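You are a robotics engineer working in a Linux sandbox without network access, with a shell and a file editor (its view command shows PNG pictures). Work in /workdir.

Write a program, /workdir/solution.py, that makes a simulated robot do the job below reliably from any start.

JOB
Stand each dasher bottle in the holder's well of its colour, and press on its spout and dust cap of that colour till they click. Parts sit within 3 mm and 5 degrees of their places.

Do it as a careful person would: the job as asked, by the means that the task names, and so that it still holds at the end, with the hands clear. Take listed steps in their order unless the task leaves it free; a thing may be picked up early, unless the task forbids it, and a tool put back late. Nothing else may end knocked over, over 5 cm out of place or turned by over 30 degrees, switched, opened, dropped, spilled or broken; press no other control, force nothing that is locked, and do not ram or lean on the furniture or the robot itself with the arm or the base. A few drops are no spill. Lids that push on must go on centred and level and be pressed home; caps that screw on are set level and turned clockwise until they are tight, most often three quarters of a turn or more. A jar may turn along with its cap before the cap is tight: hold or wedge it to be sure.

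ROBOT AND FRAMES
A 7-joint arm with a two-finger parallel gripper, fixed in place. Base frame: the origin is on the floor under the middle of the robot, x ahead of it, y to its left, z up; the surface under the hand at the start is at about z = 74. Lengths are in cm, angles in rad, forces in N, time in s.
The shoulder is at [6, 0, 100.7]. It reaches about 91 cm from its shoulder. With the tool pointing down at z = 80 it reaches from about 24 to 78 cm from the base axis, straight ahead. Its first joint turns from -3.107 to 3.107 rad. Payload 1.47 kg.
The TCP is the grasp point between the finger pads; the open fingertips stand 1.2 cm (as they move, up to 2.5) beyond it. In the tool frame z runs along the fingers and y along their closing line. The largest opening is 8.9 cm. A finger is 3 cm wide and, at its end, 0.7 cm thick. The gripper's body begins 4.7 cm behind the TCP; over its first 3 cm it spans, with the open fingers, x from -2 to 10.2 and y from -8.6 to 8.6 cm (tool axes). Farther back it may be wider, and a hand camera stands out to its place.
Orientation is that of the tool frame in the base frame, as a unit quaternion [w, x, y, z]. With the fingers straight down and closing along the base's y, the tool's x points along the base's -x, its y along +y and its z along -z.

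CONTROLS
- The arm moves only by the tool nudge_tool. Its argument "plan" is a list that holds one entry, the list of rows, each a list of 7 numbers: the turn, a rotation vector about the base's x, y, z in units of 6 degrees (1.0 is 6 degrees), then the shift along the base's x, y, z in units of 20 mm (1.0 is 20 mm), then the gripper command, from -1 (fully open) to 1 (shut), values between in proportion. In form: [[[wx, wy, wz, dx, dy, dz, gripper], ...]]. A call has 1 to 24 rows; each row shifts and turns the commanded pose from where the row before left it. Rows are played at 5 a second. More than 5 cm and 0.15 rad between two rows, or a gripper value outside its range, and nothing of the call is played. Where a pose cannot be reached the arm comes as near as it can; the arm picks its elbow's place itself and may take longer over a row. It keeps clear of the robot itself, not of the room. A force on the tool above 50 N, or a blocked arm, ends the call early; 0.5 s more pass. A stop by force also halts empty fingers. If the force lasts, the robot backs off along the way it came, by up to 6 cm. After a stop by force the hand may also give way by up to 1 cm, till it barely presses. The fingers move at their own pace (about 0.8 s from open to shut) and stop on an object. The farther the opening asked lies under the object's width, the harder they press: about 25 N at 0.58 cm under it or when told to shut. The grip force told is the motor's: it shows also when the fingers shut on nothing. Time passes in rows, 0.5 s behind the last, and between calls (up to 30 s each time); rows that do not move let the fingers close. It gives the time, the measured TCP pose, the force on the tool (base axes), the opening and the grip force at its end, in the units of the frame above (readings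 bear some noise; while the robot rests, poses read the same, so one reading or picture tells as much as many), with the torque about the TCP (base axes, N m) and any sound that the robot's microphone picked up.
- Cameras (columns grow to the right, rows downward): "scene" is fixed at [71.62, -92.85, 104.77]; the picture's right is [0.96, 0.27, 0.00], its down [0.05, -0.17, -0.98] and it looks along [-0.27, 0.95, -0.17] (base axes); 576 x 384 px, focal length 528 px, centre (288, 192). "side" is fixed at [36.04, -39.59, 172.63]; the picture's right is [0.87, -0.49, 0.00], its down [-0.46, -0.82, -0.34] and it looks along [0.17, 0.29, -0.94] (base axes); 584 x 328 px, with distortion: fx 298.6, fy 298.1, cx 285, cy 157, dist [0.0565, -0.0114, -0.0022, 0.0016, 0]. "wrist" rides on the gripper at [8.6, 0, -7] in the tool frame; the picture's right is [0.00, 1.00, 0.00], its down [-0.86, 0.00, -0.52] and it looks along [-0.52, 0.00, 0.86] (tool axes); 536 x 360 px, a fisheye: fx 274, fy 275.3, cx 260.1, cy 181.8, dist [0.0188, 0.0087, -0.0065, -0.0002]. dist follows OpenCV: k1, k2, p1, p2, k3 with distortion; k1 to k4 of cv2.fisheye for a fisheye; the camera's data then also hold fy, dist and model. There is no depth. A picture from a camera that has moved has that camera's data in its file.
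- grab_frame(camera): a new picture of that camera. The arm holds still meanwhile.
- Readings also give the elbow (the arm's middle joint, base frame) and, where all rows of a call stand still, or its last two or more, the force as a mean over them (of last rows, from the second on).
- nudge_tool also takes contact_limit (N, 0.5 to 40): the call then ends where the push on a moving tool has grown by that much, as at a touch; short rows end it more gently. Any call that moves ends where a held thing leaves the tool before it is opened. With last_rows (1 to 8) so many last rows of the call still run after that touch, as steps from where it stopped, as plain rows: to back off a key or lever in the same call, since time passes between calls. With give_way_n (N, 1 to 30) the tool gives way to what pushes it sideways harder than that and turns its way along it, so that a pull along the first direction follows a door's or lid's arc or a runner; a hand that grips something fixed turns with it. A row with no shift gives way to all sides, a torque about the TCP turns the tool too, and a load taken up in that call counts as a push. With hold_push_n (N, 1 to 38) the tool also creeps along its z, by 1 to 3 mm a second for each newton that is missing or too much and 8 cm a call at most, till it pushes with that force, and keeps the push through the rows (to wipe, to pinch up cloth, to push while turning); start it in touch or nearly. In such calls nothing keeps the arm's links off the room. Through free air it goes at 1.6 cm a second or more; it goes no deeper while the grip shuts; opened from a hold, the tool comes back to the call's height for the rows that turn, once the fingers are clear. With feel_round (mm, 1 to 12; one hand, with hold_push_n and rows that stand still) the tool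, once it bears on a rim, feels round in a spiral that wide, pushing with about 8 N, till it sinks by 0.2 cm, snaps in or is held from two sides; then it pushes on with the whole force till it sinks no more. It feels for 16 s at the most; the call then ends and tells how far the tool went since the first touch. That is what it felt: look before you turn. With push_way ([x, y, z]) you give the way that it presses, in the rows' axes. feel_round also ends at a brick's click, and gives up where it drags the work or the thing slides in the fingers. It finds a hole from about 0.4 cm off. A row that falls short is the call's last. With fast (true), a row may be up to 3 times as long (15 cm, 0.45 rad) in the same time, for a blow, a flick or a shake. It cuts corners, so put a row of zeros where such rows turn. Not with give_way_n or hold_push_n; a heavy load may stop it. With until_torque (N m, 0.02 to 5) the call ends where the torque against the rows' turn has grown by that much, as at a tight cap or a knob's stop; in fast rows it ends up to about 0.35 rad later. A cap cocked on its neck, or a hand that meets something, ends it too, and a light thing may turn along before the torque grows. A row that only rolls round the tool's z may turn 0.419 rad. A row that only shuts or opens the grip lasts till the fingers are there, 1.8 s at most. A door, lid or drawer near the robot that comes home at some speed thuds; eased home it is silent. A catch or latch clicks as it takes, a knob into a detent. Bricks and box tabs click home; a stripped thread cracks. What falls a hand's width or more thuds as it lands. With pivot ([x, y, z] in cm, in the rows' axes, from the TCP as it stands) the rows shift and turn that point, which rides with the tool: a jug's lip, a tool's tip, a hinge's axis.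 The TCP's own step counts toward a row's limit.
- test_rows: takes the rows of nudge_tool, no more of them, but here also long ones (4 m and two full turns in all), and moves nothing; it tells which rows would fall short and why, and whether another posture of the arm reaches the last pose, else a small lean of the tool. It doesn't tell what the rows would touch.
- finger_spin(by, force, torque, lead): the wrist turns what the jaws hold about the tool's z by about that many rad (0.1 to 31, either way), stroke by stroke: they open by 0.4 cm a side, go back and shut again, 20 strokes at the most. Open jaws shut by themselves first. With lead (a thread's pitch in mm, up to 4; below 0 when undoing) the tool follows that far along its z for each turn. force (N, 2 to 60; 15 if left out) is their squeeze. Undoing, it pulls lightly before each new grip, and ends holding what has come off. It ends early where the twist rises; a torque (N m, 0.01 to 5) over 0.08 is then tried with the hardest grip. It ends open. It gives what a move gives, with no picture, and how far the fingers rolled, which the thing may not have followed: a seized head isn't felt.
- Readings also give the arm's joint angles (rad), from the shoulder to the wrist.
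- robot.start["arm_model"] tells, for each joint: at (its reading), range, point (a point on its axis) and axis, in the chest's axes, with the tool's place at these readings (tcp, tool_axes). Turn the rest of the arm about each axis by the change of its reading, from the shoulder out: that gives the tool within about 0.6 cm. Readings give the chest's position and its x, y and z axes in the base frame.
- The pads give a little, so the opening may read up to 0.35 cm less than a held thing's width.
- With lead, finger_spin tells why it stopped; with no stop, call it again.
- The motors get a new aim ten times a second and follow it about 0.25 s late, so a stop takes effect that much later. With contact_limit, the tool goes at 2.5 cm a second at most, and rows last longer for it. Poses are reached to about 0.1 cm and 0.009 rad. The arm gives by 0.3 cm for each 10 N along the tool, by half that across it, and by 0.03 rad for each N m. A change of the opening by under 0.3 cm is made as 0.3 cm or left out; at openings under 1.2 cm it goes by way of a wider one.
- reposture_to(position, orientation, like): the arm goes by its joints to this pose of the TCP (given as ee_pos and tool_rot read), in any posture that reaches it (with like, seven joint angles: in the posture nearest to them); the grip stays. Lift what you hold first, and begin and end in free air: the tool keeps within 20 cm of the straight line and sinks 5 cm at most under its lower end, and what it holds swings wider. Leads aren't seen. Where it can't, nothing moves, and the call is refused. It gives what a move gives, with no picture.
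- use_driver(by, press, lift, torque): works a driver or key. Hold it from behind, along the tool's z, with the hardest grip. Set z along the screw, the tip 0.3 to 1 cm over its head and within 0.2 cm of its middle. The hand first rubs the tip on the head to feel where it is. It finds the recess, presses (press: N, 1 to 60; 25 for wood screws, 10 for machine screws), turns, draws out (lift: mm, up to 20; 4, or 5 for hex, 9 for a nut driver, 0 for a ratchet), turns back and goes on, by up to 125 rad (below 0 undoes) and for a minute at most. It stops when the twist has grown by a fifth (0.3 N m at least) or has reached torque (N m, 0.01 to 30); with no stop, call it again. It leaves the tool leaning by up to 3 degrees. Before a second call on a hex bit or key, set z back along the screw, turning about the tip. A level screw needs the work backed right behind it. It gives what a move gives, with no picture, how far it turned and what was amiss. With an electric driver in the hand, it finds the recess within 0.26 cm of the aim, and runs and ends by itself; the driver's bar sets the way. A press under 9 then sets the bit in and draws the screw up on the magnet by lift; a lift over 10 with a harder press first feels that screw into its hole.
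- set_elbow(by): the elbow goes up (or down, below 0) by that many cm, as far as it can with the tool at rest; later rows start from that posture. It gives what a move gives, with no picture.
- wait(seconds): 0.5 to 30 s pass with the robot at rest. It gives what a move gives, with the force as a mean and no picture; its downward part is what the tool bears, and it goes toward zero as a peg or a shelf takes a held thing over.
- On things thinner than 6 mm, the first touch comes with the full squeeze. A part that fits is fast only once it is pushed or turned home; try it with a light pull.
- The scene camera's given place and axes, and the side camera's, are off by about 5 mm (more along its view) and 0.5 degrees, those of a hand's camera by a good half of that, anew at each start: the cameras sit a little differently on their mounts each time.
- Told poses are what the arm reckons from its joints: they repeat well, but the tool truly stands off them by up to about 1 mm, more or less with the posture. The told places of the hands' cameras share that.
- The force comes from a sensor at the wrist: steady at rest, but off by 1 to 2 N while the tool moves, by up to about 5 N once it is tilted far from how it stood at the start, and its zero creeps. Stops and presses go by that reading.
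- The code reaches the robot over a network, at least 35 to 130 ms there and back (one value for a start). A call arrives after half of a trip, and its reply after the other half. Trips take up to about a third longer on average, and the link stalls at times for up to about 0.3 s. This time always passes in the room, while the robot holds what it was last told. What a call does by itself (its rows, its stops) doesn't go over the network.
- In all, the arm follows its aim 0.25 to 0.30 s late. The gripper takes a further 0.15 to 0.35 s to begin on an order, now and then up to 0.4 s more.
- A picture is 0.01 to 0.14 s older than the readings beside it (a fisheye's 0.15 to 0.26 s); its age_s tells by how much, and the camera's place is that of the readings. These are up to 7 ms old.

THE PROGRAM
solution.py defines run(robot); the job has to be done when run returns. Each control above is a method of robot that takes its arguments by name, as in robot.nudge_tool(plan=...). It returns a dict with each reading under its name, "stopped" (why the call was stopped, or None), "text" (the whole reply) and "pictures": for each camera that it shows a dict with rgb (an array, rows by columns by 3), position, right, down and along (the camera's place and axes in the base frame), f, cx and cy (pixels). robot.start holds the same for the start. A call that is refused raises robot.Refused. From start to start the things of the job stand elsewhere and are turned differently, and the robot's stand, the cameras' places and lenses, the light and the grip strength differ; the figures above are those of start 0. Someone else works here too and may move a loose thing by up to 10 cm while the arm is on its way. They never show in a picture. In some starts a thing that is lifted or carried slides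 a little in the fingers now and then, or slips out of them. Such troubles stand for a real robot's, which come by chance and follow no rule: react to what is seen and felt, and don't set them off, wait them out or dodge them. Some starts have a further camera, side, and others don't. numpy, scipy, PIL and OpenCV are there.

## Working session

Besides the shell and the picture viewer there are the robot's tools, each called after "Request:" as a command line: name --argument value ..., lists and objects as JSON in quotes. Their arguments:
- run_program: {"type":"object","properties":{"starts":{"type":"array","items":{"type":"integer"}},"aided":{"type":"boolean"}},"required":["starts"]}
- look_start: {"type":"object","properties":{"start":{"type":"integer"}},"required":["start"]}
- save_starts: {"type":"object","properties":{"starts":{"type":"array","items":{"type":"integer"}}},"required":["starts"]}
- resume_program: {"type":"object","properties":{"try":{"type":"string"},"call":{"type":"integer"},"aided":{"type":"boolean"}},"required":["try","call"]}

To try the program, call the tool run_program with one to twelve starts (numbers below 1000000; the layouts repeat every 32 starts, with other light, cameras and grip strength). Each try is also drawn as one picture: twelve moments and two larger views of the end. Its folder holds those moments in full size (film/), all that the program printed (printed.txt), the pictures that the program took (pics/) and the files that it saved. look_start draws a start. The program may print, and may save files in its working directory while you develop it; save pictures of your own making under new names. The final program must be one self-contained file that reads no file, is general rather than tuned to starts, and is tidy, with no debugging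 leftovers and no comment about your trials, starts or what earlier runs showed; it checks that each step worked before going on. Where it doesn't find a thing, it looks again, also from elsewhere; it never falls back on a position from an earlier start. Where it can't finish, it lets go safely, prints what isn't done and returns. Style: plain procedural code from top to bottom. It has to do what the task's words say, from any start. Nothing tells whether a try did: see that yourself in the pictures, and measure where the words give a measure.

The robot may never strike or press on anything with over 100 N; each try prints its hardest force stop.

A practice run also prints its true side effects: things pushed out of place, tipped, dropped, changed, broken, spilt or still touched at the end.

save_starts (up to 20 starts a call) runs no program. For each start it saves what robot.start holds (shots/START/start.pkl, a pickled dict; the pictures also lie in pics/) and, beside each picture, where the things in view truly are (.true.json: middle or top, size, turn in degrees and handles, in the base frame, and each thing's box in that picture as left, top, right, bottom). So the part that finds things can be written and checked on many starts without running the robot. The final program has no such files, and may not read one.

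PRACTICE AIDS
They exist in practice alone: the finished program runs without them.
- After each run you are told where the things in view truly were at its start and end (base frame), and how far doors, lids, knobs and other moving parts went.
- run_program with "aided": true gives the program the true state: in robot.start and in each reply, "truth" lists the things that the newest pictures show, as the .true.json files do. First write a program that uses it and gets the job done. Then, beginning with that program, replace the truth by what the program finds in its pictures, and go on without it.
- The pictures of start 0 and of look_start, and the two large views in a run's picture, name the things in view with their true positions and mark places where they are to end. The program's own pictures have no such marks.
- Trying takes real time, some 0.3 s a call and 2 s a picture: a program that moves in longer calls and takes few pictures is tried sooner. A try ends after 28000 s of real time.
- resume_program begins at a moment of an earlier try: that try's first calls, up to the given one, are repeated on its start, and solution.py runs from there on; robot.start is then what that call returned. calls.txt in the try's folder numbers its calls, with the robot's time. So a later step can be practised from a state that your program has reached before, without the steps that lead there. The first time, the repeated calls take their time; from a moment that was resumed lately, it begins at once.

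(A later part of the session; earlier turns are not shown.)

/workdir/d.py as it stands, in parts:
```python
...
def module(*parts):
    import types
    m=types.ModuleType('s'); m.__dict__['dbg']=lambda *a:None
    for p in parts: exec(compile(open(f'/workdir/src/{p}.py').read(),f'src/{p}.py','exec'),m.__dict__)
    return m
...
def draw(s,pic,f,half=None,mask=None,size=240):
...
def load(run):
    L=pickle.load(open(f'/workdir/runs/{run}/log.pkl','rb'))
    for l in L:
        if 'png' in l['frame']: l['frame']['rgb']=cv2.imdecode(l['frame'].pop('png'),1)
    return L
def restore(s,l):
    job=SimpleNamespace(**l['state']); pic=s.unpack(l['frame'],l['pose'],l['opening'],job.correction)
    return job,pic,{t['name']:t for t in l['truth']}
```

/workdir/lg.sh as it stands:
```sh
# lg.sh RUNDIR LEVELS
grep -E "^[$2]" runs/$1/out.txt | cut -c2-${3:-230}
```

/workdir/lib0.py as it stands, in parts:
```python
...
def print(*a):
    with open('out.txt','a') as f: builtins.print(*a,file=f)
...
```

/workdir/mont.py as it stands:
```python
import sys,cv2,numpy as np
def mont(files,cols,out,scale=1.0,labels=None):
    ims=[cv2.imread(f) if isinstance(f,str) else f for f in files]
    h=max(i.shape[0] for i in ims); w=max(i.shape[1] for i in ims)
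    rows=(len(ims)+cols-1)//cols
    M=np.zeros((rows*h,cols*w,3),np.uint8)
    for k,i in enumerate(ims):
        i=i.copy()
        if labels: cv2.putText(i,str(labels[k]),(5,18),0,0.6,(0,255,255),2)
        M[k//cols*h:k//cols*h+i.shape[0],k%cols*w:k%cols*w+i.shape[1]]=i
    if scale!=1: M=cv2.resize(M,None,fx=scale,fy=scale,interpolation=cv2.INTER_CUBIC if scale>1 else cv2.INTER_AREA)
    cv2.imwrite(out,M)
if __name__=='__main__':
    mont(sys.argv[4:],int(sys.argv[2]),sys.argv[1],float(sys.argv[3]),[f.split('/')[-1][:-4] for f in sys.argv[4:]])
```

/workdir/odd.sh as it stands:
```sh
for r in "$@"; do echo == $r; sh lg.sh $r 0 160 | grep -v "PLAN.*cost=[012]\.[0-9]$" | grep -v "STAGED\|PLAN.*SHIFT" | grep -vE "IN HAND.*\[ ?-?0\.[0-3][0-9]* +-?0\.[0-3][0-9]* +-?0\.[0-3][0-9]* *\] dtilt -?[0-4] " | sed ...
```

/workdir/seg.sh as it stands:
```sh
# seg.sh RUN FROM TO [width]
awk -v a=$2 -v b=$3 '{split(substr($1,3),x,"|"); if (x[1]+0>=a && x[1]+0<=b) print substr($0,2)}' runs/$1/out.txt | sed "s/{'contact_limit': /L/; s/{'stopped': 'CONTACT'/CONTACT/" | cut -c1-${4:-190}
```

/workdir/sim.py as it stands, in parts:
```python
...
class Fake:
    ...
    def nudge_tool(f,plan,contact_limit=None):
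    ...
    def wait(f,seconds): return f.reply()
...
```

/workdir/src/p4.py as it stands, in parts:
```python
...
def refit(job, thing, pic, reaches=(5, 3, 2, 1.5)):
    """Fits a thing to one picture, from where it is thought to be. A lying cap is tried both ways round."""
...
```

Request:
run_program --starts '[34,37,38,39,40,41,43,45,47,48,49,51]' --aided true

```text
start 34: the program ran to its end; ended at 758 s after 402 calls; force stops 0; side effects: none; picture: runs/019_start34/film.png
truly, at the start (base frame, cm): red dasher bottle middle [47.4, 21.9, 79.2], turned 166.0 degrees; yellow dasher bottle middle [70.0, 1.1, 79.2], turned -146.0 degrees; green dasher bottle middle [78.1, 7.0, 79.2], turned 54.0 degrees; blue dasher bottle middle [62.0, 10.6, 79.2], turned -140.0 degrees; purple dasher bottle middle [59.7, 22.4, 79.2], turned -110.0 degrees; red spout middle [52.1, 26.7, 75.3], turned -140.0 degrees; red dust cap middle [40.9, -4.4, 74.8], turned 155.0 degrees; yellow spout middle [45.4, -10.7, 75.3], turned -152.0 degrees; yellow dust cap middle [32.9, 11.7, 74.8], turned 50.0 degrees; green spout middle [73.1, 11.5, 75.3], turned -13.0 degrees; green dust cap middle [74.2, -8.5, 74.8], turned -123.0 degrees; blue spout middle [31.4, 0.5, 75.3], turned -156.0 degrees; blue dust cap middle [56.5, 16.5, 74.8], turned 146.0 degrees; purple spout middle [57.1, -20.7, 75.3], turned 166.0 degrees; purple dust cap middle [26.7, 5.9, 74.8], turned 58.0 degrees; spout block middle [46.8, -0.6, 75.3], turned -45.0 degrees
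truly, at the end (base frame, cm): red dasher bottle middle [43.7, 15.6, 80.2], turned 166.0 degrees; yellow dasher bottle middle [48.6, 10.8, 80.2], turned -130.0 degrees; green dasher bottle middle [53.3, 6.0, 80.2], turned 58.0 degrees; blue dasher bottle middle [58.1, 1.2, 80.2], turned -153.0 degrees; purple dasher bottle middle [62.9, -3.7, 80.2], turned -135.0 degrees; red spout middle [43.7, 15.6, 86.9], turned 55.0 degrees; red dust cap middle [43.7, 15.6, 88.6], turned 68.0 degrees; yellow spout middle [48.6, 10.8, 86.9], turned 68.0 degrees; yellow dust cap middle [48.6, 10.8, 88.6], turned 83.0 degrees; green spout middle [53.3, 6.0, 86.9], turned 72.0 degrees; green dust cap middle [53.3, 6.0, 88.6], turned 71.0 degrees; blue spout middle [58.1, 1.2, 86.9], turned 83.0 degrees; blue dust cap middle [58.1, 1.2, 88.6], turned 90.0 degrees; purple spout middle [62.9, -3.7, 86.9], turned 174.0 degrees; purple dust cap middle [62.9, -3.7, 88.6], turned -150.0 degrees; spout block middle [46.8, -0.6, 75.3], turned -45.0 degrees
All bottles stand in their wells with spouts and dust caps on.

start 37: the program ran to its end; ended at 791 s after 415 calls; force stops 0; side effects: none; picture: runs/019_start37/film.png
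truly, at the start (base frame, cm): red dasher bottle middle [31.6, 48.3, 79.2], turned -129.0 degrees; yellow dasher bottle middle [48.3, 53.9, 79.2], turned 74.0 degrees; green dasher bottle middle [34.1, 56.6, 79.2], turned -161.0 degrees; blue dasher bottle middle [44.9, 44.0, 79.2], turned 97.0 degrees; purple dasher bottle middle [65.9, 45.4, 79.2], turned -60.0 degrees; red spout middle [71.9, 37.0, 75.3], turned -55.0 degrees; red dust cap middle [72.0, 50.1, 74.8], turned -91.0 degrees; yellow spout middle [65.1, 18.1, 75.3], turned -160.0 degrees; yellow dust cap middle [30.3, 27.5, 74.8], turned -57.0 degrees; green spout middle [55.7, 48.8, 75.3], turned -63.0 degrees; green dust cap middle [31.4, 19.8, 74.8], turned 92.0 degrees; blue spout middle [44.8, 21.2, 75.3], turned -106.0 degrees; blue dust cap middle [70.4, 28.7, 74.8], turned 35.0 degrees; purple spout middle [53.8, 17.4, 75.3], turned -70.0 degrees; purple dust cap middle [38.6, 46.0, 74.8], turned -130.0 degrees; spout block middle [48.5, 27.7, 75.3], turned 0.0 degrees
truly, at the end (base frame, cm): red dasher bottle middle [35.0, 36.9, 80.2], turned -144.0 degrees; yellow dasher bottle middle [41.8, 37.0, 80.2], turned 60.0 degrees; green dasher bottle middle [48.5, 36.9, 80.2], turned 168.0 degrees; blue dasher bottle middle [55.4, 37.0, 80.2], turned 84.0 degrees; purple dasher bottle middle [62.0, 37.0, 80.2], turned -60.0 degrees; red spout middle [35.0, 36.9, 86.9], turned 133.0 degrees; red dust cap middle [35.0, 36.9, 88.6], turned 128.0 degrees; yellow spout middle [41.8, 37.0, 86.9], turned 113.0 degrees; yellow dust cap middle [41.8, 37.0, 88.6], turned 120.0 degrees; green spout middle [48.5, 36.9, 86.9], turned -83.0 degrees; green dust cap middle [48.5, 36.9, 88.6], turned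 -64.0 degrees; blue spout middle [55.4, 37.0, 86.9], turned -84.0 degrees; blue dust cap middle [55.4, 37.0, 88.6], turned -83.0 degrees; purple spout middle [62.0, 37.0, 86.9], turned -141.0 degrees; purple dust cap middle [62.0, 37.0, 88.6], turned -97.0 degrees; spout block middle [48.5, 27.7, 75.3], turned 0.0 degrees
All bottles stand in their wells with spouts and dust caps on.

start 38: the program ran to its end; ended at 866 s after 477 calls; force stops 0; side effects: dasher red cap on the floor; picture: runs/019_start38/film.png
truly, at the start (base frame, cm): red dasher bottle middle [70.1, -6.7, 79.2], turned -86.0 degrees; yellow dasher bottle middle [60.9, 27.9, 79.2], turned -42.0 degrees; green dasher bottle middle [60.1, -13.7, 79.2], turned 154.0 degrees; blue dasher bottle middle [45.1, 24.5, 79.2], turned 94.0 degrees; purple dasher bottle middle [71.4, 19.6, 79.2], turned -107.0 degrees; red spout middle [71.0, 7.8, 75.3], turned -149.0 degrees; red dust cap middle [62.9, 2.6, 74.8], turned -124.0 degrees; yellow spout middle [38.2, 23.3, 75.3], turned 139.0 degrees; yellow dust cap middle [36.8, 8.9, 74.8], turned 57.0 degrees; green spout middle [31.9, 19.9, 75.3], turned -156.0 degrees; green dust cap middle [36.3, -14.5, 74.8], turned -20.0 degrees; blue spout middle [61.5, 20.2, 75.3], turned 91.0 degrees; blue dust cap middle [63.7, 9.2, 74.8], turned 159.0 degrees; purple spout middle [32.2, -0.2, 75.3], turned 126.0 degrees; purple dust cap middle [35.2, -9.7, 74.8], turned 81.0 degrees; spout block middle [42.7, 6.5, 75.3], turned -90.0 degrees
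truly, at the end (base frame, cm): red dasher bottle middle [52.0, 20.2, 80.2], turned -57.0 degrees; yellow dasher bottle middle [51.9, 13.3, 80.2], turned -57.0 degrees; green dasher bottle middle [52.1, 6.5, 80.2], turned 169.0 degrees; blue dasher bottle middle [51.9, -0.3, 80.2], turned 64.0 degrees; purple dasher bottle middle [52.1, -7.1, 80.2], turned -137.0 degrees; red spout middle [52.0, 20.2, 86.9], turned -119.0 degrees; red dust cap middle [-1.4, 48.6, 0.8], turned -105.0 degrees; yellow spout middle [51.9, 13.3, 86.9], turned -173.0 degrees; yellow dust cap middle [51.9, 13.3, 88.6], turned -4.0 degrees; green spout middle [52.1, 6.5, 86.9], turned -37.0 degrees; green dust cap middle [52.1, 6.5, 88.6], turned -26.0 degrees; blue spout middle [51.9, -0.3, 86.9], turned -171.0 degrees; blue dust cap middle [51.9, -0.3, 88.6], turned -54.0 degrees; purple spout middle [52.1, -7.1, 86.9], turned -82.0 degrees; purple dust cap middle [52.1, -7.1, 88.6], turned -58.0 degrees; spout block middle [42.7, 6.5, 75.3], turned -90.0 degrees
Not done: red dust cap

start 39: the program ran to its end; ended at 829 s after 448 calls; force stops 0; side effects: dasher blue spout on the floor; picture: runs/019_start39/film.png
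truly, at the start (base frame, cm): red dasher bottle middle [62.2, 31.8, 79.2], turned -115.0 degrees; yellow dasher bottle middle [49.1, 46.1, 79.2], turned -101.0 degrees; green dasher bottle middle [37.6, 47.0, 79.2], turned 6.0 degrees; blue dasher bottle middle [38.2, 53.7, 79.2], turned -86.0 degrees; purple dasher bottle middle [70.0, 48.8, 79.2], turned -154.0 degrees; red spout middle [59.0, 44.4, 75.3], turned 145.0 degrees; red dust cap middle [31.6, 18.5, 74.8], turned -6.0 degrees; yellow spout middle [63.5, 24.4, 75.3], turned -122.0 degrees; yellow dust cap middle [24.8, 30.3, 74.8], turned -128.0 degrees; green spout middle [27.1, 49.9, 75.3], turned 159.0 degrees; green dust cap middle [25.2, 24.1, 74.8], turned -39.0 degrees; blue spout middle [53.4, 19.3, 75.3], turned -110.0 degrees; blue dust cap middle [29.0, 30.4, 74.8], turned 78.0 degrees; purple spout middle [41.2, 18.0, 75.3], turned -29.0 degrees; purple dust cap middle [69.6, 35.6, 74.8], turned -154.0 degrees
truly, at the end (base frame, cm): red dasher bottle middle [29.9, 36.9, 80.2], turned -85.0 degrees; yellow dasher bottle middle [36.8, 36.9, 80.2], turned -101.0 degrees; green dasher bottle middle [43.6, 37.0, 80.2], turned -9.0 degrees; blue dasher bottle middle [50.3, 37.0, 80.2], turned -101.0 degrees; purple dasher bottle middle [57.1, 37.1, 80.2], turned -157.0 degrees; red spout middle [29.9, 36.9, 86.9], turned 82.0 degrees; red dust cap middle [29.9, 36.9, 88.6], turned 123.0 degrees; yellow spout middle [36.8, 36.9, 86.9], turned 112.0 degrees; yellow dust cap middle [36.8, 36.9, 88.6], turned 81.0 degrees; green spout middle [43.6, 37.0, 86.9], turned -38.0 degrees; green dust cap middle [43.6, 37.0, 88.6], turned 117.0 degrees; blue spout middle [42.2, 23.8, 1.3], turned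 -133.0 degrees; blue dust cap middle [55.1, 47.5, 74.8], turned 64.0 degrees; purple spout middle [57.1, 37.1, 86.9], turned -68.0 degrees; purple dust cap middle [57.1, 37.1, 88.6], turned -68.0 degrees; spout block middle [43.5, 27.7, 75.3], turned 0.0 degrees
Not done: blue spout, blue dust cap

start 40: the program ran to its end; ended at 981 s after 537 calls; force stops 0; side effects: none; picture: runs/019_start40/film.png
truly, at the start (base frame, cm): red dasher bottle middle [47.4, 50.6, 79.2], turned -32.0 degrees; yellow dasher bottle middle [28.3, 49.8, 79.2], turned 92.0 degrees; green dasher bottle middle [55.6, 48.2, 79.2], turned -125.0 degrees; blue dasher bottle middle [35.1, 47.3, 79.2], turned -62.0 degrees; purple dasher bottle middle [71.4, 38.1, 79.2], turned -43.0 degrees; red spout middle [27.0, 26.2, 75.3], turned -83.0 degrees; red dust cap middle [50.3, 20.5, 74.8], turned 109.0 degrees; yellow spout middle [57.4, 37.1, 78.1], turned 155.0 degrees; yellow dust cap middle [25.4, 43.6, 74.8], turned -69.0 degrees; green spout middle [36.8, 19.9, 75.3], turned -99.0 degrees; green dust cap middle [63.6, 23.2, 74.8], turned 59.0 degrees; blue spout middle [71.7, 28.8, 75.3], turned -22.0 degrees; blue dust cap middle [60.1, 31.3, 74.8], turned -108.0 degrees; purple spout middle [30.1, 36.5, 78.1], turned 59.0 degrees; purple dust cap middle [30.3, 20.3, 74.8], turned -13.0 degrees; spout block middle [43.5, 27.7, 75.3], turned 0.0 degrees
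truly, at the end (base frame, cm): red dasher bottle middle [29.9, 37.0, 80.2], turned -32.0 degrees; yellow dasher bottle middle [36.8, 37.0, 80.2], turned 62.0 degrees; green dasher bottle middle [43.5, 36.9, 80.2], turned -126.0 degrees; blue dasher bottle middle [50.3, 37.1, 80.2], turned -77.0 degrees; purple dasher bottle middle [57.2, 37.1, 80.2], turned -40.0 degrees; red spout middle [29.9, 37.0, 86.9], turned 113.0 degrees; red dust cap middle [29.9, 37.0, 88.6], turned 121.0 degrees; yellow spout middle [36.8, 37.0, 86.9], turned 156.0 degrees; yellow dust cap middle [36.8, 37.0, 88.6], turned 83.0 degrees; green spout middle [43.5, 36.9, 86.9], turned -83.0 degrees; green dust cap middle [43.5, 36.9, 88.6], turned 124.0 degrees; blue spout middle [50.3, 37.1, 86.9], turned -144.0 degrees; blue dust cap middle [50.3, 37.1, 88.6], turned -37.0 degrees; purple spout middle [57.2, 37.1, 86.9], turned 116.0 degrees; purple dust cap middle [57.2, 37.1, 88.6], turned -82.0 degrees; spout block middle [43.5, 27.7, 75.3], turned 0.0 degrees
All bottles stand in their wells with spouts and dust caps on.

start 41: the program ran to its end; ended at 725 s after 384 calls; force stops 0; side effects: none; picture: runs/019_start41/film.png
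truly, at the start (base frame, cm): red dasher bottle middle [69.0, -14.4, 79.2], turned 110.0 degrees; yellow dasher bottle middle [47.2, 26.6, 79.2], turned -122.0 degrees; green dasher bottle middle [58.9, -17.5, 79.2], turned -68.0 degrees; blue dasher bottle middle [25.8, 4.0, 79.2], turned -12.0 degrees; purple dasher bottle middle [73.0, -4.4, 79.2], turned 177.0 degrees; red spout middle [57.5, 6.9, 75.3], turned -92.0 degrees; red dust cap middle [36.5, -12.2, 74.8], turned -97.0 degrees; yellow spout middle [50.3, -25.3, 75.3], turned -150.0 degrees; yellow dust cap middle [54.5, 22.1, 74.8], turned -150.0 degrees; green spout middle [45.4, 19.4, 75.3], turned 48.0 degrees; green dust cap middle [55.8, -22.5, 74.8], turned 147.0 degrees; blue spout middle [60.6, 18.2, 75.3], turned 110.0 degrees; blue dust cap middle [70.4, 9.2, 74.8], turned -103.0 degrees; purple spout middle [65.9, 2.0, 75.3], turned 127.0 degrees; purple dust cap middle [51.4, 15.9, 74.8], turned -29.0 degrees; spout block middle [43.3, -4.1, 75.3], turned -45.0 degrees
truly, at the end (base frame, cm): red dasher bottle middle [40.3, 12.0, 80.2], turned 139.0 degrees; yellow dasher bottle middle [45.0, 7.4, 80.2], turned -137.0 degrees; green dasher bottle middle [49.9, 2.4, 80.2], turned -52.0 degrees; blue dasher bottle middle [54.6, -2.4, 80.2], turned -27.0 degrees; purple dasher bottle middle [59.6, -7.2, 80.2], turned 176.0 degrees; red spout middle [40.3, 12.0, 86.9], turned 6.0 degrees; red dust cap middle [40.3, 12.0, 88.6], turned 15.0 degrees; yellow spout middle [45.0, 7.4, 86.9], turned 38.0 degrees; yellow dust cap middle [45.0, 7.4, 88.6], turned -128.0 degrees; green spout middle [49.9, 2.4, 86.9], turned 51.0 degrees; green dust cap middle [49.9, 2.4, 88.6], turned 85.0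 degrees; blue spout middle [54.6, -2.4, 86.9], turned 35.0 degrees; blue dust cap middle [54.6, -2.4, 88.6], turned 79.0 degrees; purple spout middle [59.6, -7.2, 86.9], turned -82.0 degrees; purple dust cap middle [59.6, -7.2, 88.6], turned 44.0 degrees; spout block middle [43.3, -4.1, 75.3], turned -45.0 degrees
All bottles stand in their wells with spouts and dust caps on.

start 43: the program ran to its end; ended at 1060 s after 552 calls; force stops 0; side effects: none; picture: runs/019_start43/film.png
truly, at the start (base frame, cm): red dasher bottle middle [72.6, 12.6, 79.2], turned 63.0 degrees; yellow dasher bottle middle [57.0, 32.8, 79.2], turned 134.0 degrees; green dasher bottle middle [54.1, 42.3, 79.2], turned -173.0 degrees; blue dasher bottle middle [47.8, 52.1, 79.2], turned -138.0 degrees; purple dasher bottle middle [42.8, 45.4, 79.2], turned 40.0 degrees; red spout middle [29.6, 18.1, 75.3], turned -101.0 degrees; red dust cap middle [54.1, 8.0, 74.8], turned 128.0 degrees; yellow spout middle [53.7, -1.1, 75.3], turned 20.0 degrees; yellow dust cap middle [36.6, 43.5, 74.8], turned 168.0 degrees; green spout middle [24.0, 30.1, 75.3], turned 133.0 degrees; green dust cap middle [39.5, 11.8, 74.8], turned 76.0 degrees; blue spout middle [61.1, 38.9, 75.3], turned 168.0 degrees; blue dust cap middle [55.1, 26.2, 74.8], turned 40.0 degrees; purple spout middle [47.0, 2.9, 75.3], turned 172.0 degrees; purple dust cap middle [30.0, 35.0, 74.8], turned -118.0 degrees; spout block middle [39.7, 20.7, 75.3], turned -45.0 degrees
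truly, at the end (base frame, cm): red dasher bottle middle [36.6, 36.8, 80.2], turned 112.0 degrees; yellow dasher bottle middle [41.4, 32.0, 80.2], turned 149.0 degrees; green dasher bottle middle [46.4, 27.2, 80.2], turned 173.0 degrees; blue dasher bottle middle [51.1, 22.3, 80.2], turned -167.0 degrees; purple dasher bottle middle [55.9, 17.7, 80.2], turned 10.0 degrees; red spout middle [36.6, 36.8, 86.9], turned 97.0 degrees; red dust cap middle [36.6, 36.8, 88.6], turned 81.0 degrees; yellow spout middle [41.4, 32.0, 86.9], turned 98.0 degrees; yellow dust cap middle [41.4, 32.0, 88.6], turned 98.0 degrees; green spout middle [46.4, 27.2, 86.9], turned 101.0 degrees; green dust cap middle [46.4, 27.2, 88.6], turned -110.0 degrees; blue spout middle [51.1, 22.3, 86.9], turned -148.0 degrees; blue dust cap middle [51.1, 22.3, 88.6], turned 131.0 degrees; purple spout middle [55.9, 17.7, 86.9], turned -169.0 degrees; purple dust cap middle [55.9, 17.7, 88.6], turned -85.0 degrees; spout block middle [39.7, 20.7, 75.3], turned -45.0 degrees
All bottles stand in their wells with spouts and dust caps on.

start 45: the program ran to its end; ended at 837 s after 425 calls; force stops 0; side effects: none; picture: runs/019_start45/film.png
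truly, at the start (base frame, cm): red dasher bottle middle [72.1, 11.1, 79.2], turned -92.0 degrees; yellow dasher bottle middle [40.4, 13.4, 79.2], turned -136.0 degrees; green dasher bottle middle [83.1, -2.5, 79.2], turned -83.0 degrees; blue dasher bottle middle [62.9, 13.5, 79.2], turned -163.0 degrees; purple dasher bottle middle [70.5, 0.2, 79.2], turned -43.0 degrees; red spout middle [57.1, -24.0, 75.3], turned -155.0 degrees; red dust cap middle [36.0, -3.3, 74.8], turned 17.0 degrees; yellow spout middle [67.9, -21.9, 75.3], turned -80.0 degrees; yellow dust cap middle [40.1, -8.3, 74.8], turned -53.0 degrees; green spout middle [49.5, -15.1, 75.3], turned 144.0 degrees; green dust cap middle [72.5, -7.9, 74.8], turned -125.0 degrees; blue spout middle [64.7, 24.5, 75.3], turned 35.0 degrees; blue dust cap middle [60.1, -16.9, 74.8], turned -76.0 degrees; purple spout middle [79.6, 7.2, 75.3], turned 13.0 degrees; purple dust cap middle [34.2, 5.3, 74.8], turned 159.0 degrees; spout block middle [50.3, -4.1, 75.3], turned -45.0 degrees
truly, at the end (base frame, cm): red dasher bottle middle [47.2, 12.1, 80.2], turned -62.0 degrees; yellow dasher bottle middle [52.2, 7.3, 80.2], turned -152.0 degrees; green dasher bottle middle [56.9, 2.4, 80.2], turned -83.0 degrees; blue dasher bottle middle [61.8, -2.4, 80.2], turned -179.0 degrees; purple dasher bottle middle [66.5, -7.0, 80.2], turned -42.0 degrees; red spout middle [47.2, 12.1, 86.9], turned 54.0 degrees; red dust cap middle [47.2, 12.1, 88.6], turned 75.0 degrees; yellow spout middle [52.2, 7.3, 86.9], turned 29.0 degrees; yellow dust cap middle [52.2, 7.3, 88.6], turned 65.0 degrees; green spout middle [56.9, 2.4, 86.9], turned 68.0 degrees; green dust cap middle [56.9, 2.4, 88.6], turned 52.0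 degrees; blue spout middle [61.8, -2.4, 86.9], turned 24.0 degrees; blue dust cap middle [61.8, -2.4, 88.6], turned 68.0 degrees; purple spout middle [66.5, -7.0, 86.9], turned -98.0 degrees; purple dust cap middle [66.5, -7.0, 88.6], turned -66.0 degrees; spout block middle [50.3, -4.1, 75.3], turned -45.0 degrees
All bottles stand in their wells with spouts and dust caps on.

start 47: the program ran to its end; ended at 864 s after 448 calls; force stops 0; side effects: none; picture: runs/019_start47/film.png
truly, at the start (base frame, cm): red dasher bottle middle [49.4, 34.4, 79.2], turned 162.0 degrees; yellow dasher bottle middle [22.0, 59.7, 79.2], turned -110.0 degrees; green dasher bottle middle [66.4, 53.6, 79.2], turned -44.0 degrees; blue dasher bottle middle [26.2, 68.9, 79.2], turned 85.0 degrees; purple dasher bottle middle [37.6, 67.6, 79.2], turned 131.0 degrees; red spout middle [19.7, 49.0, 75.3], turned 154.0 degrees; red dust cap middle [39.1, 58.8, 74.8], turned 56.0 degrees; yellow spout middle [53.9, 70.4, 75.3], turned -128.0 degrees; yellow dust cap middle [41.6, 36.9, 74.8], turned -140.0 degrees; green spout middle [21.7, 40.9, 75.3], turned -6.0 degrees; green dust cap middle [58.6, 48.4, 74.8], turned -92.0 degrees; blue spout middle [32.9, 43.9, 77.9], turned -92.0 degrees; blue dust cap middle [56.3, 46.2, 74.8], turned 146.0 degrees; purple spout middle [29.0, 35.6, 75.3], turned -135.0 degrees; purple dust cap middle [62.6, 42.4, 74.8], turned -166.0 degrees
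truly, at the end (base frame, cm): red dasher bottle middle [25.0, 51.9, 80.2], turned -168.0 degrees; yellow dasher bottle middle [31.8, 52.0, 80.2], turned -124.0 degrees; green dasher bottle middle [38.4, 52.0, 80.2], turned -13.0 degrees; blue dasher bottle middle [45.3, 52.1, 80.2], turned 70.0 degrees; purple dasher bottle middle [52.2, 52.1, 80.2], turned 116.0 degrees; red spout middle [25.0, 51.9, 86.9], turned -98.0 degrees; red dust cap middle [25.0, 51.9, 88.6], turned 126.0 degrees; yellow spout middle [31.8, 52.0, 86.9], turned -37.0 degrees; yellow dust cap middle [31.8, 52.0, 88.6], turned -66.0 degrees; green spout middle [38.4, 52.0, 86.9], turned -89.0 degrees; green dust cap middle [38.4, 52.0, 88.6], turned 143.0 degrees; blue spout middle [45.3, 52.1, 86.9], turned -62.0 degrees; blue dust cap middle [45.3, 52.1, 88.6], turned -38.0 degrees; purple spout middle [52.2, 52.1, 86.9], turned -127.0 degrees; purple dust cap middle [52.2, 52.1, 88.6], turned -43.0 degrees; spout block middle [37.7, 43.8, 75.3], turned -2.0 degrees
All bottles stand in their wells with spouts and dust caps on.

start 48: the program ran to its end; ended at 852 s after 460 calls; force stops 0; side effects: none; picture: runs/019_start48/film.png
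truly, at the start (base frame, cm): red dasher bottle middle [62.2, -27.5, 79.2], turned -39.0 degrees; yellow dasher bottle middle [34.1, 5.0, 79.2], turned -70.0 degrees; green dasher bottle middle [56.0, 18.3, 79.2], turned 110.0 degrees; blue dasher bottle middle [71.4, 2.6, 79.2], turned -97.0 degrees; purple dasher bottle middle [79.9, -17.6, 79.2], turned 146.0 degrees; red spout middle [38.3, 12.5, 75.3], turned 129.0 degrees; red dust cap middle [48.1, -19.5, 74.8], turned 23.0 degrees; yellow spout middle [69.7, -21.5, 75.3], turned 97.0 degrees; yellow dust cap middle [57.6, -19.0, 74.8], turned -96.0 degrees; green spout middle [57.3, 5.0, 75.3], turned -179.0 degrees; green dust cap middle [55.3, -24.1, 74.8], turned 146.0 degrees; blue spout middle [79.5, -3.0, 75.3], turned 2.0 degrees; blue dust cap middle [45.4, -15.6, 74.8], turned 23.0 degrees; purple spout middle [63.5, 11.0, 75.3], turned -167.0 degrees; purple dust cap middle [35.2, -7.6, 74.8], turned -85.0 degrees; spout block middle [46.8, -7.6, 75.3], turned -45.0 degrees
truly, at the end (base frame, cm): red dasher bottle middle [43.8, 8.5, 80.2], turned 1.0 degrees; yellow dasher bottle middle [48.5, 3.7, 80.2], turned -71.0 degrees; green dasher bottle middle [53.4, -1.1, 80.2], turned 95.0 degrees; blue dasher bottle middle [58.2, -5.8, 80.2], turned -112.0 degrees; purple dasher bottle middle [63.1, -10.8, 80.2], turned 131.0 degrees; red spout middle [43.8, 8.5, 86.9], turned -41.0 degrees; red dust cap middle [43.8, 8.5, 88.6], turned 17.0 degrees; yellow spout middle [48.5, 3.7, 86.9], turned -23.0 degrees; yellow dust cap middle [48.5, 3.7, 88.6], turned 62.0 degrees; green spout middle [53.4, -1.1, 86.9], turned -80.0 degrees; green dust cap middle [53.4, -1.1, 88.6], turned 76.0 degrees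; blue spout middle [58.2, -5.8, 86.9], turned 83.0 degrees; blue dust cap middle [58.2, -5.8, 88.6], turned -107.0 degrees; purple spout middle [63.1, -10.8, 86.9], turned 175.0 degrees; purple dust cap middle [63.1, -10.8, 88.6], turned 72.0 degrees; spout block middle [46.8, -7.6, 75.3], turned -45.0 degrees
All bottles stand in their wells with spouts and dust caps on.

start 49: the program ran to its end; ended at 847 s after 448 calls; force stops 0; side effects: none; picture: runs/019_start49/film.png
truly, at the start (base frame, cm): red dasher bottle middle [65.6, 43.6, 79.2], turned -112.0 degrees; yellow dasher bottle middle [41.1, 68.7, 79.2], turned -31.0 degrees; green dasher bottle middle [50.4, 26.2, 79.2], turned -126.0 degrees; blue dasher bottle middle [50.7, 50.8, 79.2], turned 154.0 degrees; purple dasher bottle middle [56.8, 54.9, 79.2], turned -113.0 degrees; red spout middle [34.4, 54.0, 78.1], turned 35.0 degrees; red dust cap middle [35.7, 30.2, 74.8], turned 177.0 degrees; yellow spout middle [22.0, 36.8, 75.3], turned 170.0 degrees; yellow dust cap middle [32.6, 67.2, 74.8], turned 173.0 degrees; green spout middle [43.1, 54.4, 75.3], turned 109.0 degrees; green dust cap middle [28.3, 34.0, 74.8], turned -141.0 degrees; blue spout middle [54.9, 33.4, 75.3], turned -86.0 degrees; blue dust cap middle [16.9, 46.7, 74.8], turned 155.0 degrees; purple spout middle [25.2, 63.4, 75.3], turned 89.0 degrees; purple dust cap middle [42.7, 27.5, 74.8], turned -61.0 degrees; spout block middle [32.7, 41.9, 75.3], turned -45.0 degrees
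truly, at the end (base frame, cm): red dasher bottle middle [29.6, 58.0, 80.2], turned -82.0 degrees; yellow dasher bottle middle [34.3, 53.3, 80.2], turned -30.0 degrees; green dasher bottle middle [39.3, 48.4, 80.2], turned -97.0 degrees; blue dasher bottle middle [44.1, 43.5, 80.2], turned 155.0 degrees; purple dasher bottle middle [48.9, 38.9, 80.2], turned -127.0 degrees; red spout middle [29.6, 58.0, 86.9], turned 6.0 degrees; red dust cap middle [29.6, 58.0, 88.6], turned -158.0 degrees; yellow spout middle [34.3, 53.3, 86.9], turned -158.0 degrees; yellow dust cap middle [34.3, 53.3, 88.6], turned -158.0 degrees; green spout middle [39.3, 48.4, 86.9], turned -112.0 degrees; green dust cap middle [39.3, 48.4, 88.6], turned -142.0 degrees; blue spout middle [44.1, 43.5, 86.9], turned -120.0 degrees; blue dust cap middle [44.1, 43.5, 88.6], turned -129.0 degrees; purple spout middle [48.9, 38.9, 86.9], turned 161.0 degrees; purple dust cap middle [48.9, 38.9, 88.6], turned -139.0 degrees; spout block middle [32.7, 41.9, 75.3], turned -45.0 degrees
All bottles stand in their wells with spouts and dust caps on.

start 51: the program ran to its end; ended at 780 s after 394 calls; force stops 0; side effects: none; picture: runs/019_start51/film.png
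truly, at the start (base frame, cm): red dasher bottle middle [53.1, 56.0, 79.2], turned 94.0 degrees; yellow dasher bottle middle [27.9, 54.5, 79.2], turned 179.0 degrees; green dasher bottle middle [38.5, 55.3, 79.2], turned -125.0 degrees; blue dasher bottle middle [42.0, 20.1, 79.2], turned 169.0 degrees; purple dasher bottle middle [63.6, 54.5, 79.2], turned -146.0 degrees; red spout middle [51.4, 42.4, 75.3], turned 118.0 degrees; red dust cap middle [32.7, 19.0, 74.8], turned 3.0 degrees; yellow spout middle [68.4, 39.3, 75.3], turned -40.0 degrees; yellow dust cap middle [26.4, 22.5, 74.8], turned 10.0 degrees; green spout middle [21.5, 36.0, 75.3], turned -148.0 degrees; green dust cap middle [42.3, 49.2, 74.8], turned -17.0 degrees; blue spout middle [31.7, 45.7, 75.3], turned 67.0 degrees; blue dust cap middle [59.2, 18.4, 74.8], turned 160.0 degrees; purple spout middle [48.5, 20.8, 75.3], turned -170.0 degrees; purple dust cap middle [26.2, 27.8, 74.8], turned 178.0 degrees; spout block middle [43.5, 27.7, 75.3], turned 0.0 degrees
truly, at the end (base frame, cm): red dasher bottle middle [29.9, 37.0, 80.2], turned 110.0 degrees; yellow dasher bottle middle [36.6, 37.0, 80.2], turned 148.0 degrees; green dasher bottle middle [43.5, 36.9, 80.2], turned -139.0 degrees; blue dasher bottle middle [50.2, 37.0, 80.2], turned -176.0 degrees; purple dasher bottle middle [57.1, 36.9, 80.2], turned -146.0 degrees; red spout middle [29.9, 37.0, 86.9], turned 100.0 degrees; red dust cap middle [29.9, 37.0, 88.6], turned 117.0 degrees; yellow spout middle [36.6, 37.0, 86.9], turned 114.0 degrees; yellow dust cap middle [36.6, 37.0, 88.6], turned 108.0 degrees; green spout middle [43.5, 36.9, 86.9], turned -52.0 degrees; green dust cap middle [43.5, 36.9, 88.6], turned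 131.0 degrees; blue spout middle [50.2, 37.0, 86.9], turned -85.0 degrees; blue dust cap middle [50.2, 37.0, 88.6], turned -62.0 degrees; purple spout middle [57.1, 36.9, 86.9], turned -142.0 degrees; purple dust cap middle [57.1, 36.9, 88.6], turned -118.0 degrees; spout block middle [43.5, 27.7, 75.3], turned 0.0 degrees
All bottles stand in their wells with spouts and dust caps on.
```

```bash
cd /workdir && sh odd.sh 019_start38 019_start39 | cut -c1-200; grep -n "SLIPPED" -B14 -A4 runs/019_start38/out.txt | cut -c1-220; grep -n "SLIPPED" -B14 -A4 runs/019_start39/out.txt | cut -c1-220
```

```text
== 019_start38
[122|241] TRUTH MOVED red spout [71.0, 7.8, 75.3] -> [68.8, 14.7, 75.3] tilt 91
[125|246] TAKE FAILED
[225|427] PLAN yellow spout slant 75 w=2.6 open=4.4 cost=3.3
[247|478] PLAN blue spout slant 75 w=2.6 open=4.4 cost=3.7
[285|553] REFUSED [-0.55  0.59  0.    1.46  0.68  1.9  -2.44] -> [-0.46 -0.76  0.01  2.67  0.01  0.99 -0.01]
[323|623] TRUTH MOVED red spout [52.0, 20.1, 86.9] -> [51.9, 19.5, 87.0] tilt 4
[323|623] IN HAND red dust cap offset(tool) [-0.13 -0.17  0.93] dtilt 9 z 89.54 nudge_tool
[323|623]    . nudge {'contact_limit': 4} [52.06, 22.44, 89.54] F [-0.1, 0.5, 0.0] w 0.0 23.0 {'stopped': 'stopped in row 22: the held thing left the tool; the
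[324|628] TRUTH MOVED red spout [51.9, 19.5, 87.0] -> [52.0, 20.2, 86.9] tilt 0
[324|628] TRUTH MOVED red dust cap [51.9, 19.2, 88.9] -> [52.0, 19.3, 94.7] tilt 12
[325|629] TRUTH MOVED red dust cap [52.0, 19.3, 94.7] -> [-0.7, 48.3, 1.9] tilt 51
[325|629]    . repos  [40.16, 13.45, 104.79] F [0.4, 0.5, 0.1] w 0.0 23.0 {'heard': 'thud, thud, thud, thud'}
[326|631] TRUTH MOVED red dust cap [-0.7, 48.3, 1.9] -> [-1.4, 48.6, 0.8] tilt 92
[340|649] SURVEY rd:MISSING 
[355|668] SURVEY rd:MISSING 
[370|689] SURVEY rd:MISSING 
[373|694] PLAN yellow dust cap slant 60 w=1.6 open=2.5 cost=4.1
[446|829] SURVEY rd:MISSING
[461|847] SURVEY rd:MISSING
[476|864] SURVEY rd:MISSING
[477|866] END real 912 surveys 9 pics 84 tries [1, 1, 1, 1, 1, 2, 1, 2, 1, 1, 1, 1, 1, 2, 1] left ['red dust cap']
== 019_start39
[163|315] TRUTH MOVED blue spout [53.4, 19.3, 75.3] -> [42.2, 23.8, 1.3] tilt 91
[163|315]    . nudge {'contact_limit': 5} [54.07, 18.93, 77.02] F [1.0, 0.0, 0.4] w 4.35 0.1 {'heard': 'thud'}
[166|322] TAKE FAILED
[183|344] SURVEY bs:MISSING 
[198|367] SURVEY bs:MISSING 
[213|395] SURVEY bs:MISSING 
[417|789] SURVEY bs:MISSING 
[432|806] SURVEY bs:MISSING 
[447|825] SURVEY bs:MISSING 
[448|829] END real 924 surveys 7 pics 73 tries [1, 1, 1, 1, 1, 2, 1, 1, 1, 1, 1, 2, 1, 1, 1] left ['blue spout', 'blue dust cap']
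441-1[313|605] travel [62.53  2.05 87.05] rise 0 drop 3 [-0.18 -0.06  0.23  2.3   0.02  0.5  -0.01] [-0.06  0.28  0.02  1.95  0.4   0.78 -1.31]
442-2[314|605]    . repos  [62.54, 2.05, 90.06] F [0.3, 0.2, 0.5] w 3.56 0.1 
443-2[315|607]    . nudge  [62.54, 2.06, 87.1] F [-0.1, 0.0, 0.0] w 3.56 0.0 
444-2[316|608]    . nudge {'contact_limit': 5} [62.46, 2.05, 83.03] F [-0.4, 0.1, 0.2] w 3.56 0.1 
445-1[318|612] PIC 47
446-1[318|612] hover red dust cap match 0.64 shown 1.0 at [62.9   2.61 74.82] tilt 94 ERR [0.   0.01 0.02] truetilt 94
447-2[319|612]    . nudge {'contact_limit': 5} [62.56, 2.04, 77.1] F [0.0, 0.1, 0.6] w 3.56 0.2 
448-2[320|615]    . nudge  [62.56, 2.03, 77.09] F [0.3, 0.1, 0.7] w 1.64 27.4 
449-2[321|616]    . nudge  [62.52, 2.01, 81.12] F [-0.1, 0.3, 0.4] w 1.64 27.7 
450-1[321|618] route [52.02 22.49 94.62] (20, array([82., 82., 83., 89., 95.]))
451-2[322|618]    . nudge  [52.06, 22.4, 94.74] F [0.1, -0.2, -0.3] w 1.64 27.5 
452-0[323|623] TRUTH MOVED red spout [52.0, 20.1, 86.9] -> [51.9, 19.5, 87.0] tilt 4
453-0[323|623] IN HAND red dust cap offset(tool) [-0.13 -0.17  0.93] dtilt 9 z 89.54 nudge_tool
454-0[323|623]    . nudge {'contact_limit': 4} [52.06, 22.44, 89.54] F [-0.1, 0.5, 0.0] w 0.0 23.0 {'stopped': 'stopped in row 22: the held thing left the tool; the commanded pose is now the measured one'}
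455:1[323|628] SLIPPED OUT red dust cap
456-1[323|628] travel [ 40.17  13.44 104.76] rise 6 drop 0 [ 0.94  0.99 -0.19  1.13 -0.73  2.01 -0.78] [ 0.3  -0.63 -0.01  2.47  0.19  1.   -1.03]
457-0[324|628] TRUTH MOVED red spout [51.9, 19.5, 87.0] -> [52.0, 20.2, 86.9] tilt 0
458-0[324|628] TRUTH MOVED red dust cap [51.9, 19.2, 88.9] -> [52.0, 19.3, 94.7] tilt 12
459-2[324|628]    . nudge  [52.02, 22.42, 95.45] F [0.1, 0.2, 0.0] w 0.0 22.5 
```

```bash
cd /workdir && sh seg.sh 019_start39 150 167 220; grep -c SLIPPED runs/01[3-9]*/out.txt | grep -v ":0"; for f in runs/01[3-9]*/out.txt; do grep -B3 SLIPPED $f | grep -E "IN HAND|nudge|SLIPPED" | cut -c1-170 | tail -3 | sed "s|^|${f:5:11} |"; done
```

```text
[150|293]    . nudge L4} [56.0, 36.52, 86.03] F [-0.1, 0.2, 0.5] w 2.37 27.9 CONTACT}
[150|298] tap [-0. -0.  0.] height 0.02 purple bottle match 0 shown 0 at [57.12 37.15 80.28] tilt 0 ERR [ 0.02  0.05 -0.02] truetilt 1
[151|298]    . nudge  [56.0, 36.52, 86.03] F [-0.2, 0.4, 0.2] w 3.39 0.1 
[152|300]    . nudge  [55.91, 36.48, 92.03] F [0.0, 0.3, -0.2] w 3.39 0.1 
[152|301] travel [48.07 17.74 95.2 ] rise 0 drop 0 [ 0.67  0.27 -0.04  2.06 -0.16  0.29  0.25] [ 0.38 -0.26  0.02  2.51  0.01  0.49 -0.01]
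[153|301]    . repos  [48.02, 17.67, 95.21] F [-0.1, 0.7, 0.0] w 3.39 0.0 
[154|304]    . nudge  [48.07, 17.72, 95.25] F [0.0, 0.3, 0.0] w 8.9 0.1 
[156|307] PIC 23
[156|307] inspect blue spout match 0.6 shown 1.0 at [53.4  19.31 75.3 ] tilt 90 ERR [ 0.    0.01 -0.  ] truetilt 91
[156|307]    gone? yellow spout 1.0 1.0
[156|307]    gone? blue spout 1.0 0.94
[156|307]    gone? purple spout 1.0 1.0
[156|307]    gone? red dust cap 1.0 1.0
[156|307] PLAN blue spout slant 60 w=2.6 open=4.4 cost=0.4
[157|307]    . nudge  [48.07, 17.71, 95.24] F [0.1, 0.2, -0.2] w 4.35 0.0 
[157|308] travel [53.93 19.03 87.1 ] rise 0 drop 3 [ 0.38 -0.26  0.02  2.51  0.02  0.49 -0.02] [0.2  0.53 0.03 1.51 0.31 1.51 0.62]
[158|308]    . repos  [53.9, 18.98, 90.13] F [1.0, -0.3, 0.5] w 4.35 0.0 
[159|310]    . nudge  [53.96, 19.09, 87.12] F [1.0, -0.3, 0.5] w 4.35 0.2 
[160|311]    . nudge L5} [53.93, 19.04, 83.09] F [0.8, -0.5, 0.4] w 4.35 0.0 
[162|315] PIC 24
[162|315] hover blue spout match 0.45 shown 1.0 at [53.71 19.2  75.3 ] tilt 90 ERR [ 0.31 -0.1  -0.  ] truetilt 91
[163|315] TRUTH MOVED blue spout [53.4, 19.3, 75.3] -> [42.2, 23.8, 1.3] tilt 91
[163|315]    . nudge L5} [54.07, 18.93, 77.02] F [1.0, 0.0, 0.4] w 4.35 0.1 {'heard': 'thud'}
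[164|318]    . nudge  [54.1, 18.94, 77.08] F [1.0, -0.1, 0.3] w 0.0 22.6 
[165|320]    . nudge  [54.1, 18.94, 77.08] F [1.2, -0.3, 0.4] w 4.42 0.0 
[166|321]    . nudge  [54.07, 18.85, 81.06] F [1.1, -0.1, 0.2] w 4.42 0.1 
[166|322] TAKE FAILED
[166|322] travel [ 31.51  22.01 103.74] rise 9 drop 0 [0.21 0.65 0.03 1.59 0.33 1.32 0.56] [ 0.37 -0.83  0.1   2.65  0.55  1.01 -1.32]
[167|322]    . nudge  [54.1, 18.88, 90.1] F [1.3, -0.2, 0.2] w 4.42 0.0 
runs/013_start12/out.txt:1
runs/014_start13/out.txt:1
runs/014_start7/out.txt:1
runs/017_start8/out.txt:1
runs/018_start35/out.txt:1
runs/018_start46/out.txt:1
runs/019_start34/out.txt:1
runs/019_start38/out.txt:1
runs/019_start40/out.txt:3
runs/019_start43/out.txt:1
runs/019_start48/out.txt:1
013_start12 0[366|774] IN HAND purple dust cap offset(tool) [2.93 2.06 5.9 ] dtilt -2 z 81.76 nudge_tool
013_start12 0[366|774]    . nudge  [27.25, 29.68, 81.76] F [0.0, 0.5, 0.5] w 0.0 20.5 {'stopped': 'stopped in row 24: the held thing left the tool; the commanded pose is now the meas
013_start12 1[366|780] SLIPPED OUT purple dust cap
014_start13 0[212|400] IN HAND blue spout offset(tool) [-0.01 -0.46  6.95] dtilt -3 z 81.84 nudge_tool
014_start13 0[212|400]    . nudge  [68.65, 11.11, 81.84] F [-0.2, 0.4, 0.6] w 0.0 22.3 {'stopped': 'stopped in row 14: the held thing left the tool; the commanded pose is now the mea
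014_start13 1[212|404] SLIPPED OUT blue spout
014_start7/ 0[263|508] IN HAND red spout offset(tool) [ 4.82 -1.4   2.56] dtilt 1 z 82.8 nudge_tool
014_start7/ 0[263|508]    . nudge  [43.92, 47.04, 82.8] F [0.0, 0.3, -0.6] w 0.0 21.7 {'stopped': 'stopped in row 11: the held thing left the tool; the commanded pose is now the meas
014_start7/ 1[263|511] SLIPPED OUT red spout
017_start8/ 0[181|364] IN HAND yellow dasher bottle offset(tool) [-0.78 -0.22  4.1 ] dtilt 0 z 90.22 nudge_tool
017_start8/ 0[181|364]    . nudge  [37.3, 37.55, 90.22] F [-0.1, 0.0, 0.3] w 0.0 17.0 {'stopped': 'stopped in row 5: the held thing left the tool; the commanded pose is now the measu
017_start8/ 1[181|365] SLIPPED OUT yellow bottle
018_start35 0[121|237] IN HAND green dasher bottle offset(tool) [-1.02  0.03  3.15] dtilt 0 z 88.48 nudge_tool
018_start35 0[121|237]    . nudge  [55.34, 51.66, 88.48] F [0.2, 0.4, 0.5] w 0.0 14.2 {'stopped': 'stopped in row 5: the held thing left the tool; the commanded pose is now the measu
018_start35 1[121|239] SLIPPED OUT green bottle
018_start46 0[473|932] IN HAND yellow dust cap offset(tool) [0.48 0.11 0.99] dtilt 5 z 89.03 nudge_tool
018_start46 2[473|932]    . nudge {'contact_limit': 12} [52.7, 9.6, 89.03] F [0.4, -1.3, 2.3] w 0.0 20.2 {'stopped': 'CONTACT', 'heard': 'snap'}
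018_start46 1[473|934] SLIPPED OUT yellow dust cap
019_start34 0[58|106] IN HAND blue dasher bottle offset(tool) [-0.17  0.    4.03] dtilt 0 z 89.12 nudge_tool
019_start34 0[58|106]    . nudge  [61.99, 10.6, 89.12] F [-0.1, 0.1, 0.1] w 0.0 18.1 {'stopped': 'stopped in row 4: the held thing left the tool; the commanded pose is now the measur
019_start34 1[58|107] SLIPPED OUT blue bottle
019_start38 0[323|623] IN HAND red dust cap offset(tool) [-0.13 -0.17  0.93] dtilt 9 z 89.54 nudge_tool
019_start38 0[323|623]    . nudge {'contact_limit': 4} [52.06, 22.44, 89.54] F [-0.1, 0.5, 0.0] w 0.0 23.0 {'stopped': 'stopped in row 22: the held thing left the tool; the commanded
019_start38 1[323|628] SLIPPED OUT red dust cap
019_start40 0[357|660] IN HAND purple dust cap offset(tool) [ 1.72 -0.27  3.83] dtilt -1 z 81.21 nudge_tool
019_start40 0[357|660]    . nudge  [31.41, 20.02, 81.21] F [-0.1, -0.9, -1.0] w 0.0 22.7 {'stopped': 'stopped in row 1: the held thing left the tool; the commanded pose is now the me
019_start40 1[357|660] SLIPPED OUT purple dust cap
019_start43 0[323|632] IN HAND blue spout offset(tool) [-4.92 -0.67  2.95] dtilt 1 z 81.09 nudge_tool
019_start43 0[323|632]    . nudge  [61.23, 37.73, 81.09] F [0.7, -0.7, -0.3] w 0.0 17.7 {'stopped': 'stopped in row 1: the held thing left the tool; the commanded pose is now the mea
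019_start43 1[323|633] SLIPPED OUT blue spout
019_start48 0[75|141] IN HAND red dasher bottle offset(tool) [ 0.07 -0.12  3.87] dtilt 0 z 88.96 nudge_tool
019_start48 0[75|141]    . nudge  [62.18, -27.59, 88.96] F [-0.1, 0.1, -0.1] w 0.0 16.0 {'stopped': 'stopped in row 5: the held thing left the tool; the commanded pose is now the mea
019_start48 1[75|142] SLIPPED OUT red bottle
```

```bash
cd /workdir && export OMP_NUM_THREADS=1 && cat > c11.py <<'E'
from d import *
s=module('p1','p2','p3','p4','p5','p6')
L=load('019_start39'); ims=[]
for i in (23,24):
    job,pic,T=restore(s,L[i]); t=job.things[8]; print(t.kind,t.colour,t.base,t.axis,T['blue spout'])
    f=s.refit(job,t,pic); print(f.base,f.axis,f.match)
    ims.append(np.hstack([pic.rgb[:,:,::-1],draw(s,pic,t,size=360),draw(s,pic,f,size=360)]))
cv2.imwrite('v/t.png',np.vstack(ims))
E
python3 c11.py
```

```text
spout blue [50.85 20.89 75.3 ] [ 0.87 -0.49 -0.  ] {'name': 'blue spout', 'centre': [53.4, 19.3, 75.3], 'size': [2.6, 2.6, 6.1], 'yaw': -110.0, 'tilt': 91, 'foot_top_z': [73.7, 76.8]}
[50.69 20.7  75.3 ] [ 0.89 -0.46 -0.  ] 0.5959723840212213
spout blue [50.69 20.7  75.3 ] [ 0.89 -0.46 -0.  ] {'name': 'blue spout', 'centre': [53.4, 19.3, 75.3], 'size': [2.6, 2.6, 6.1], 'yaw': -110.0, 'tilt': 91, 'foot_top_z': [73.7, 76.8]}
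[51.02 20.64 75.3 ] [ 0.88 -0.47 -0.  ] 0.4452995380713008
```

View /workdir/v/t.png

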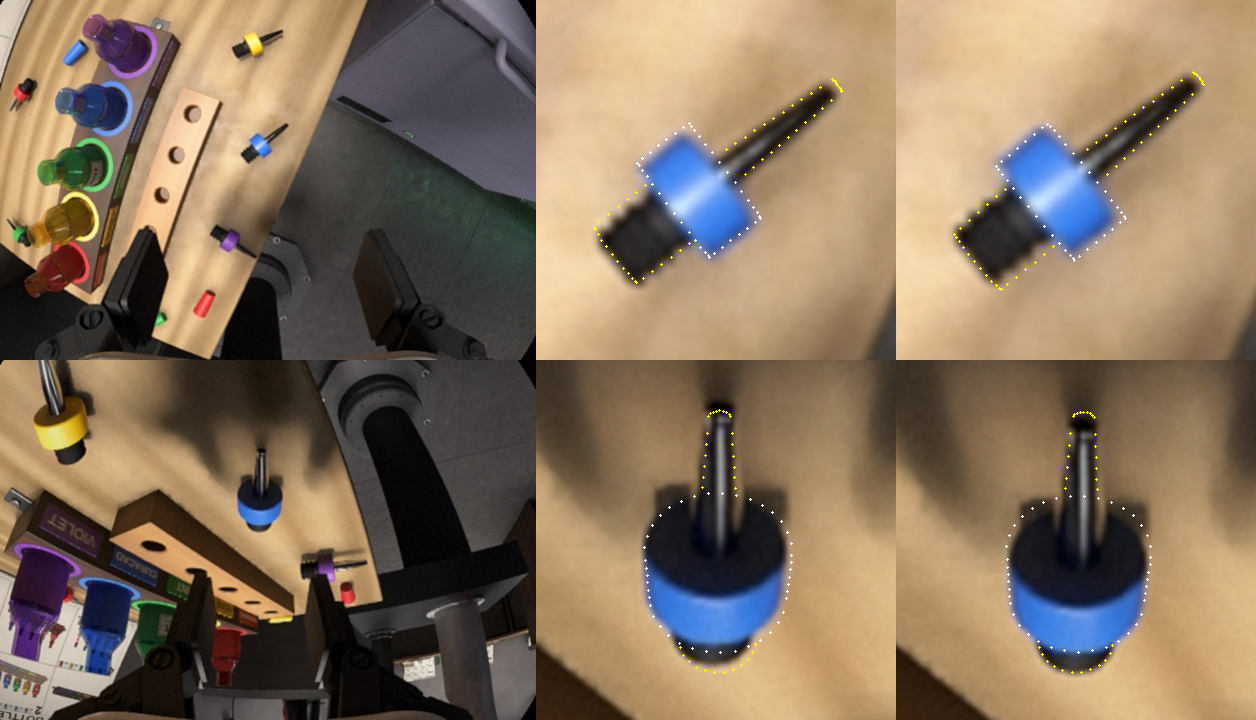

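```bash
cd /workdir && sed -n '159,166p' runs/019_start39/calls.txt | cut -c1-420; cp solution.py /tmp/sol_dbg.py; cat > solution.py <<'E'
import numpy as np
def show(tag,r):
    t=[t for t in r.get('truth') or [] if t['name']=='blue spout']
    print(tag,r['time'],r['ee_pos'],r['wrist_force'],r['opening'],r.get('heard'),[(x['centre'],x['tilt']) for x in t])
def run(robot):
    r=robot.wait(seconds=0.5); show('start',r)
    g=1-2*4.4/8.88
    for i in range(6):
        r=robot.nudge_tool(plan=[[[0,0,0,0.012,-0.008,-0.25,g]]*2],contact_limit=5); show(i,r)
        robot.grab_frame(camera='wrist')
    show('end',robot.wait(seconds=2))
E
```

```text
159 311.4 s nudge_tool
160 313.6 s nudge_tool
161 314.7 s wait
162 314.8 s grab_frame
163 318.0 s nudge_tool
164 319.6 s nudge_tool
165 321.0 s nudge_tool
166 322.4 s nudge_tool
```

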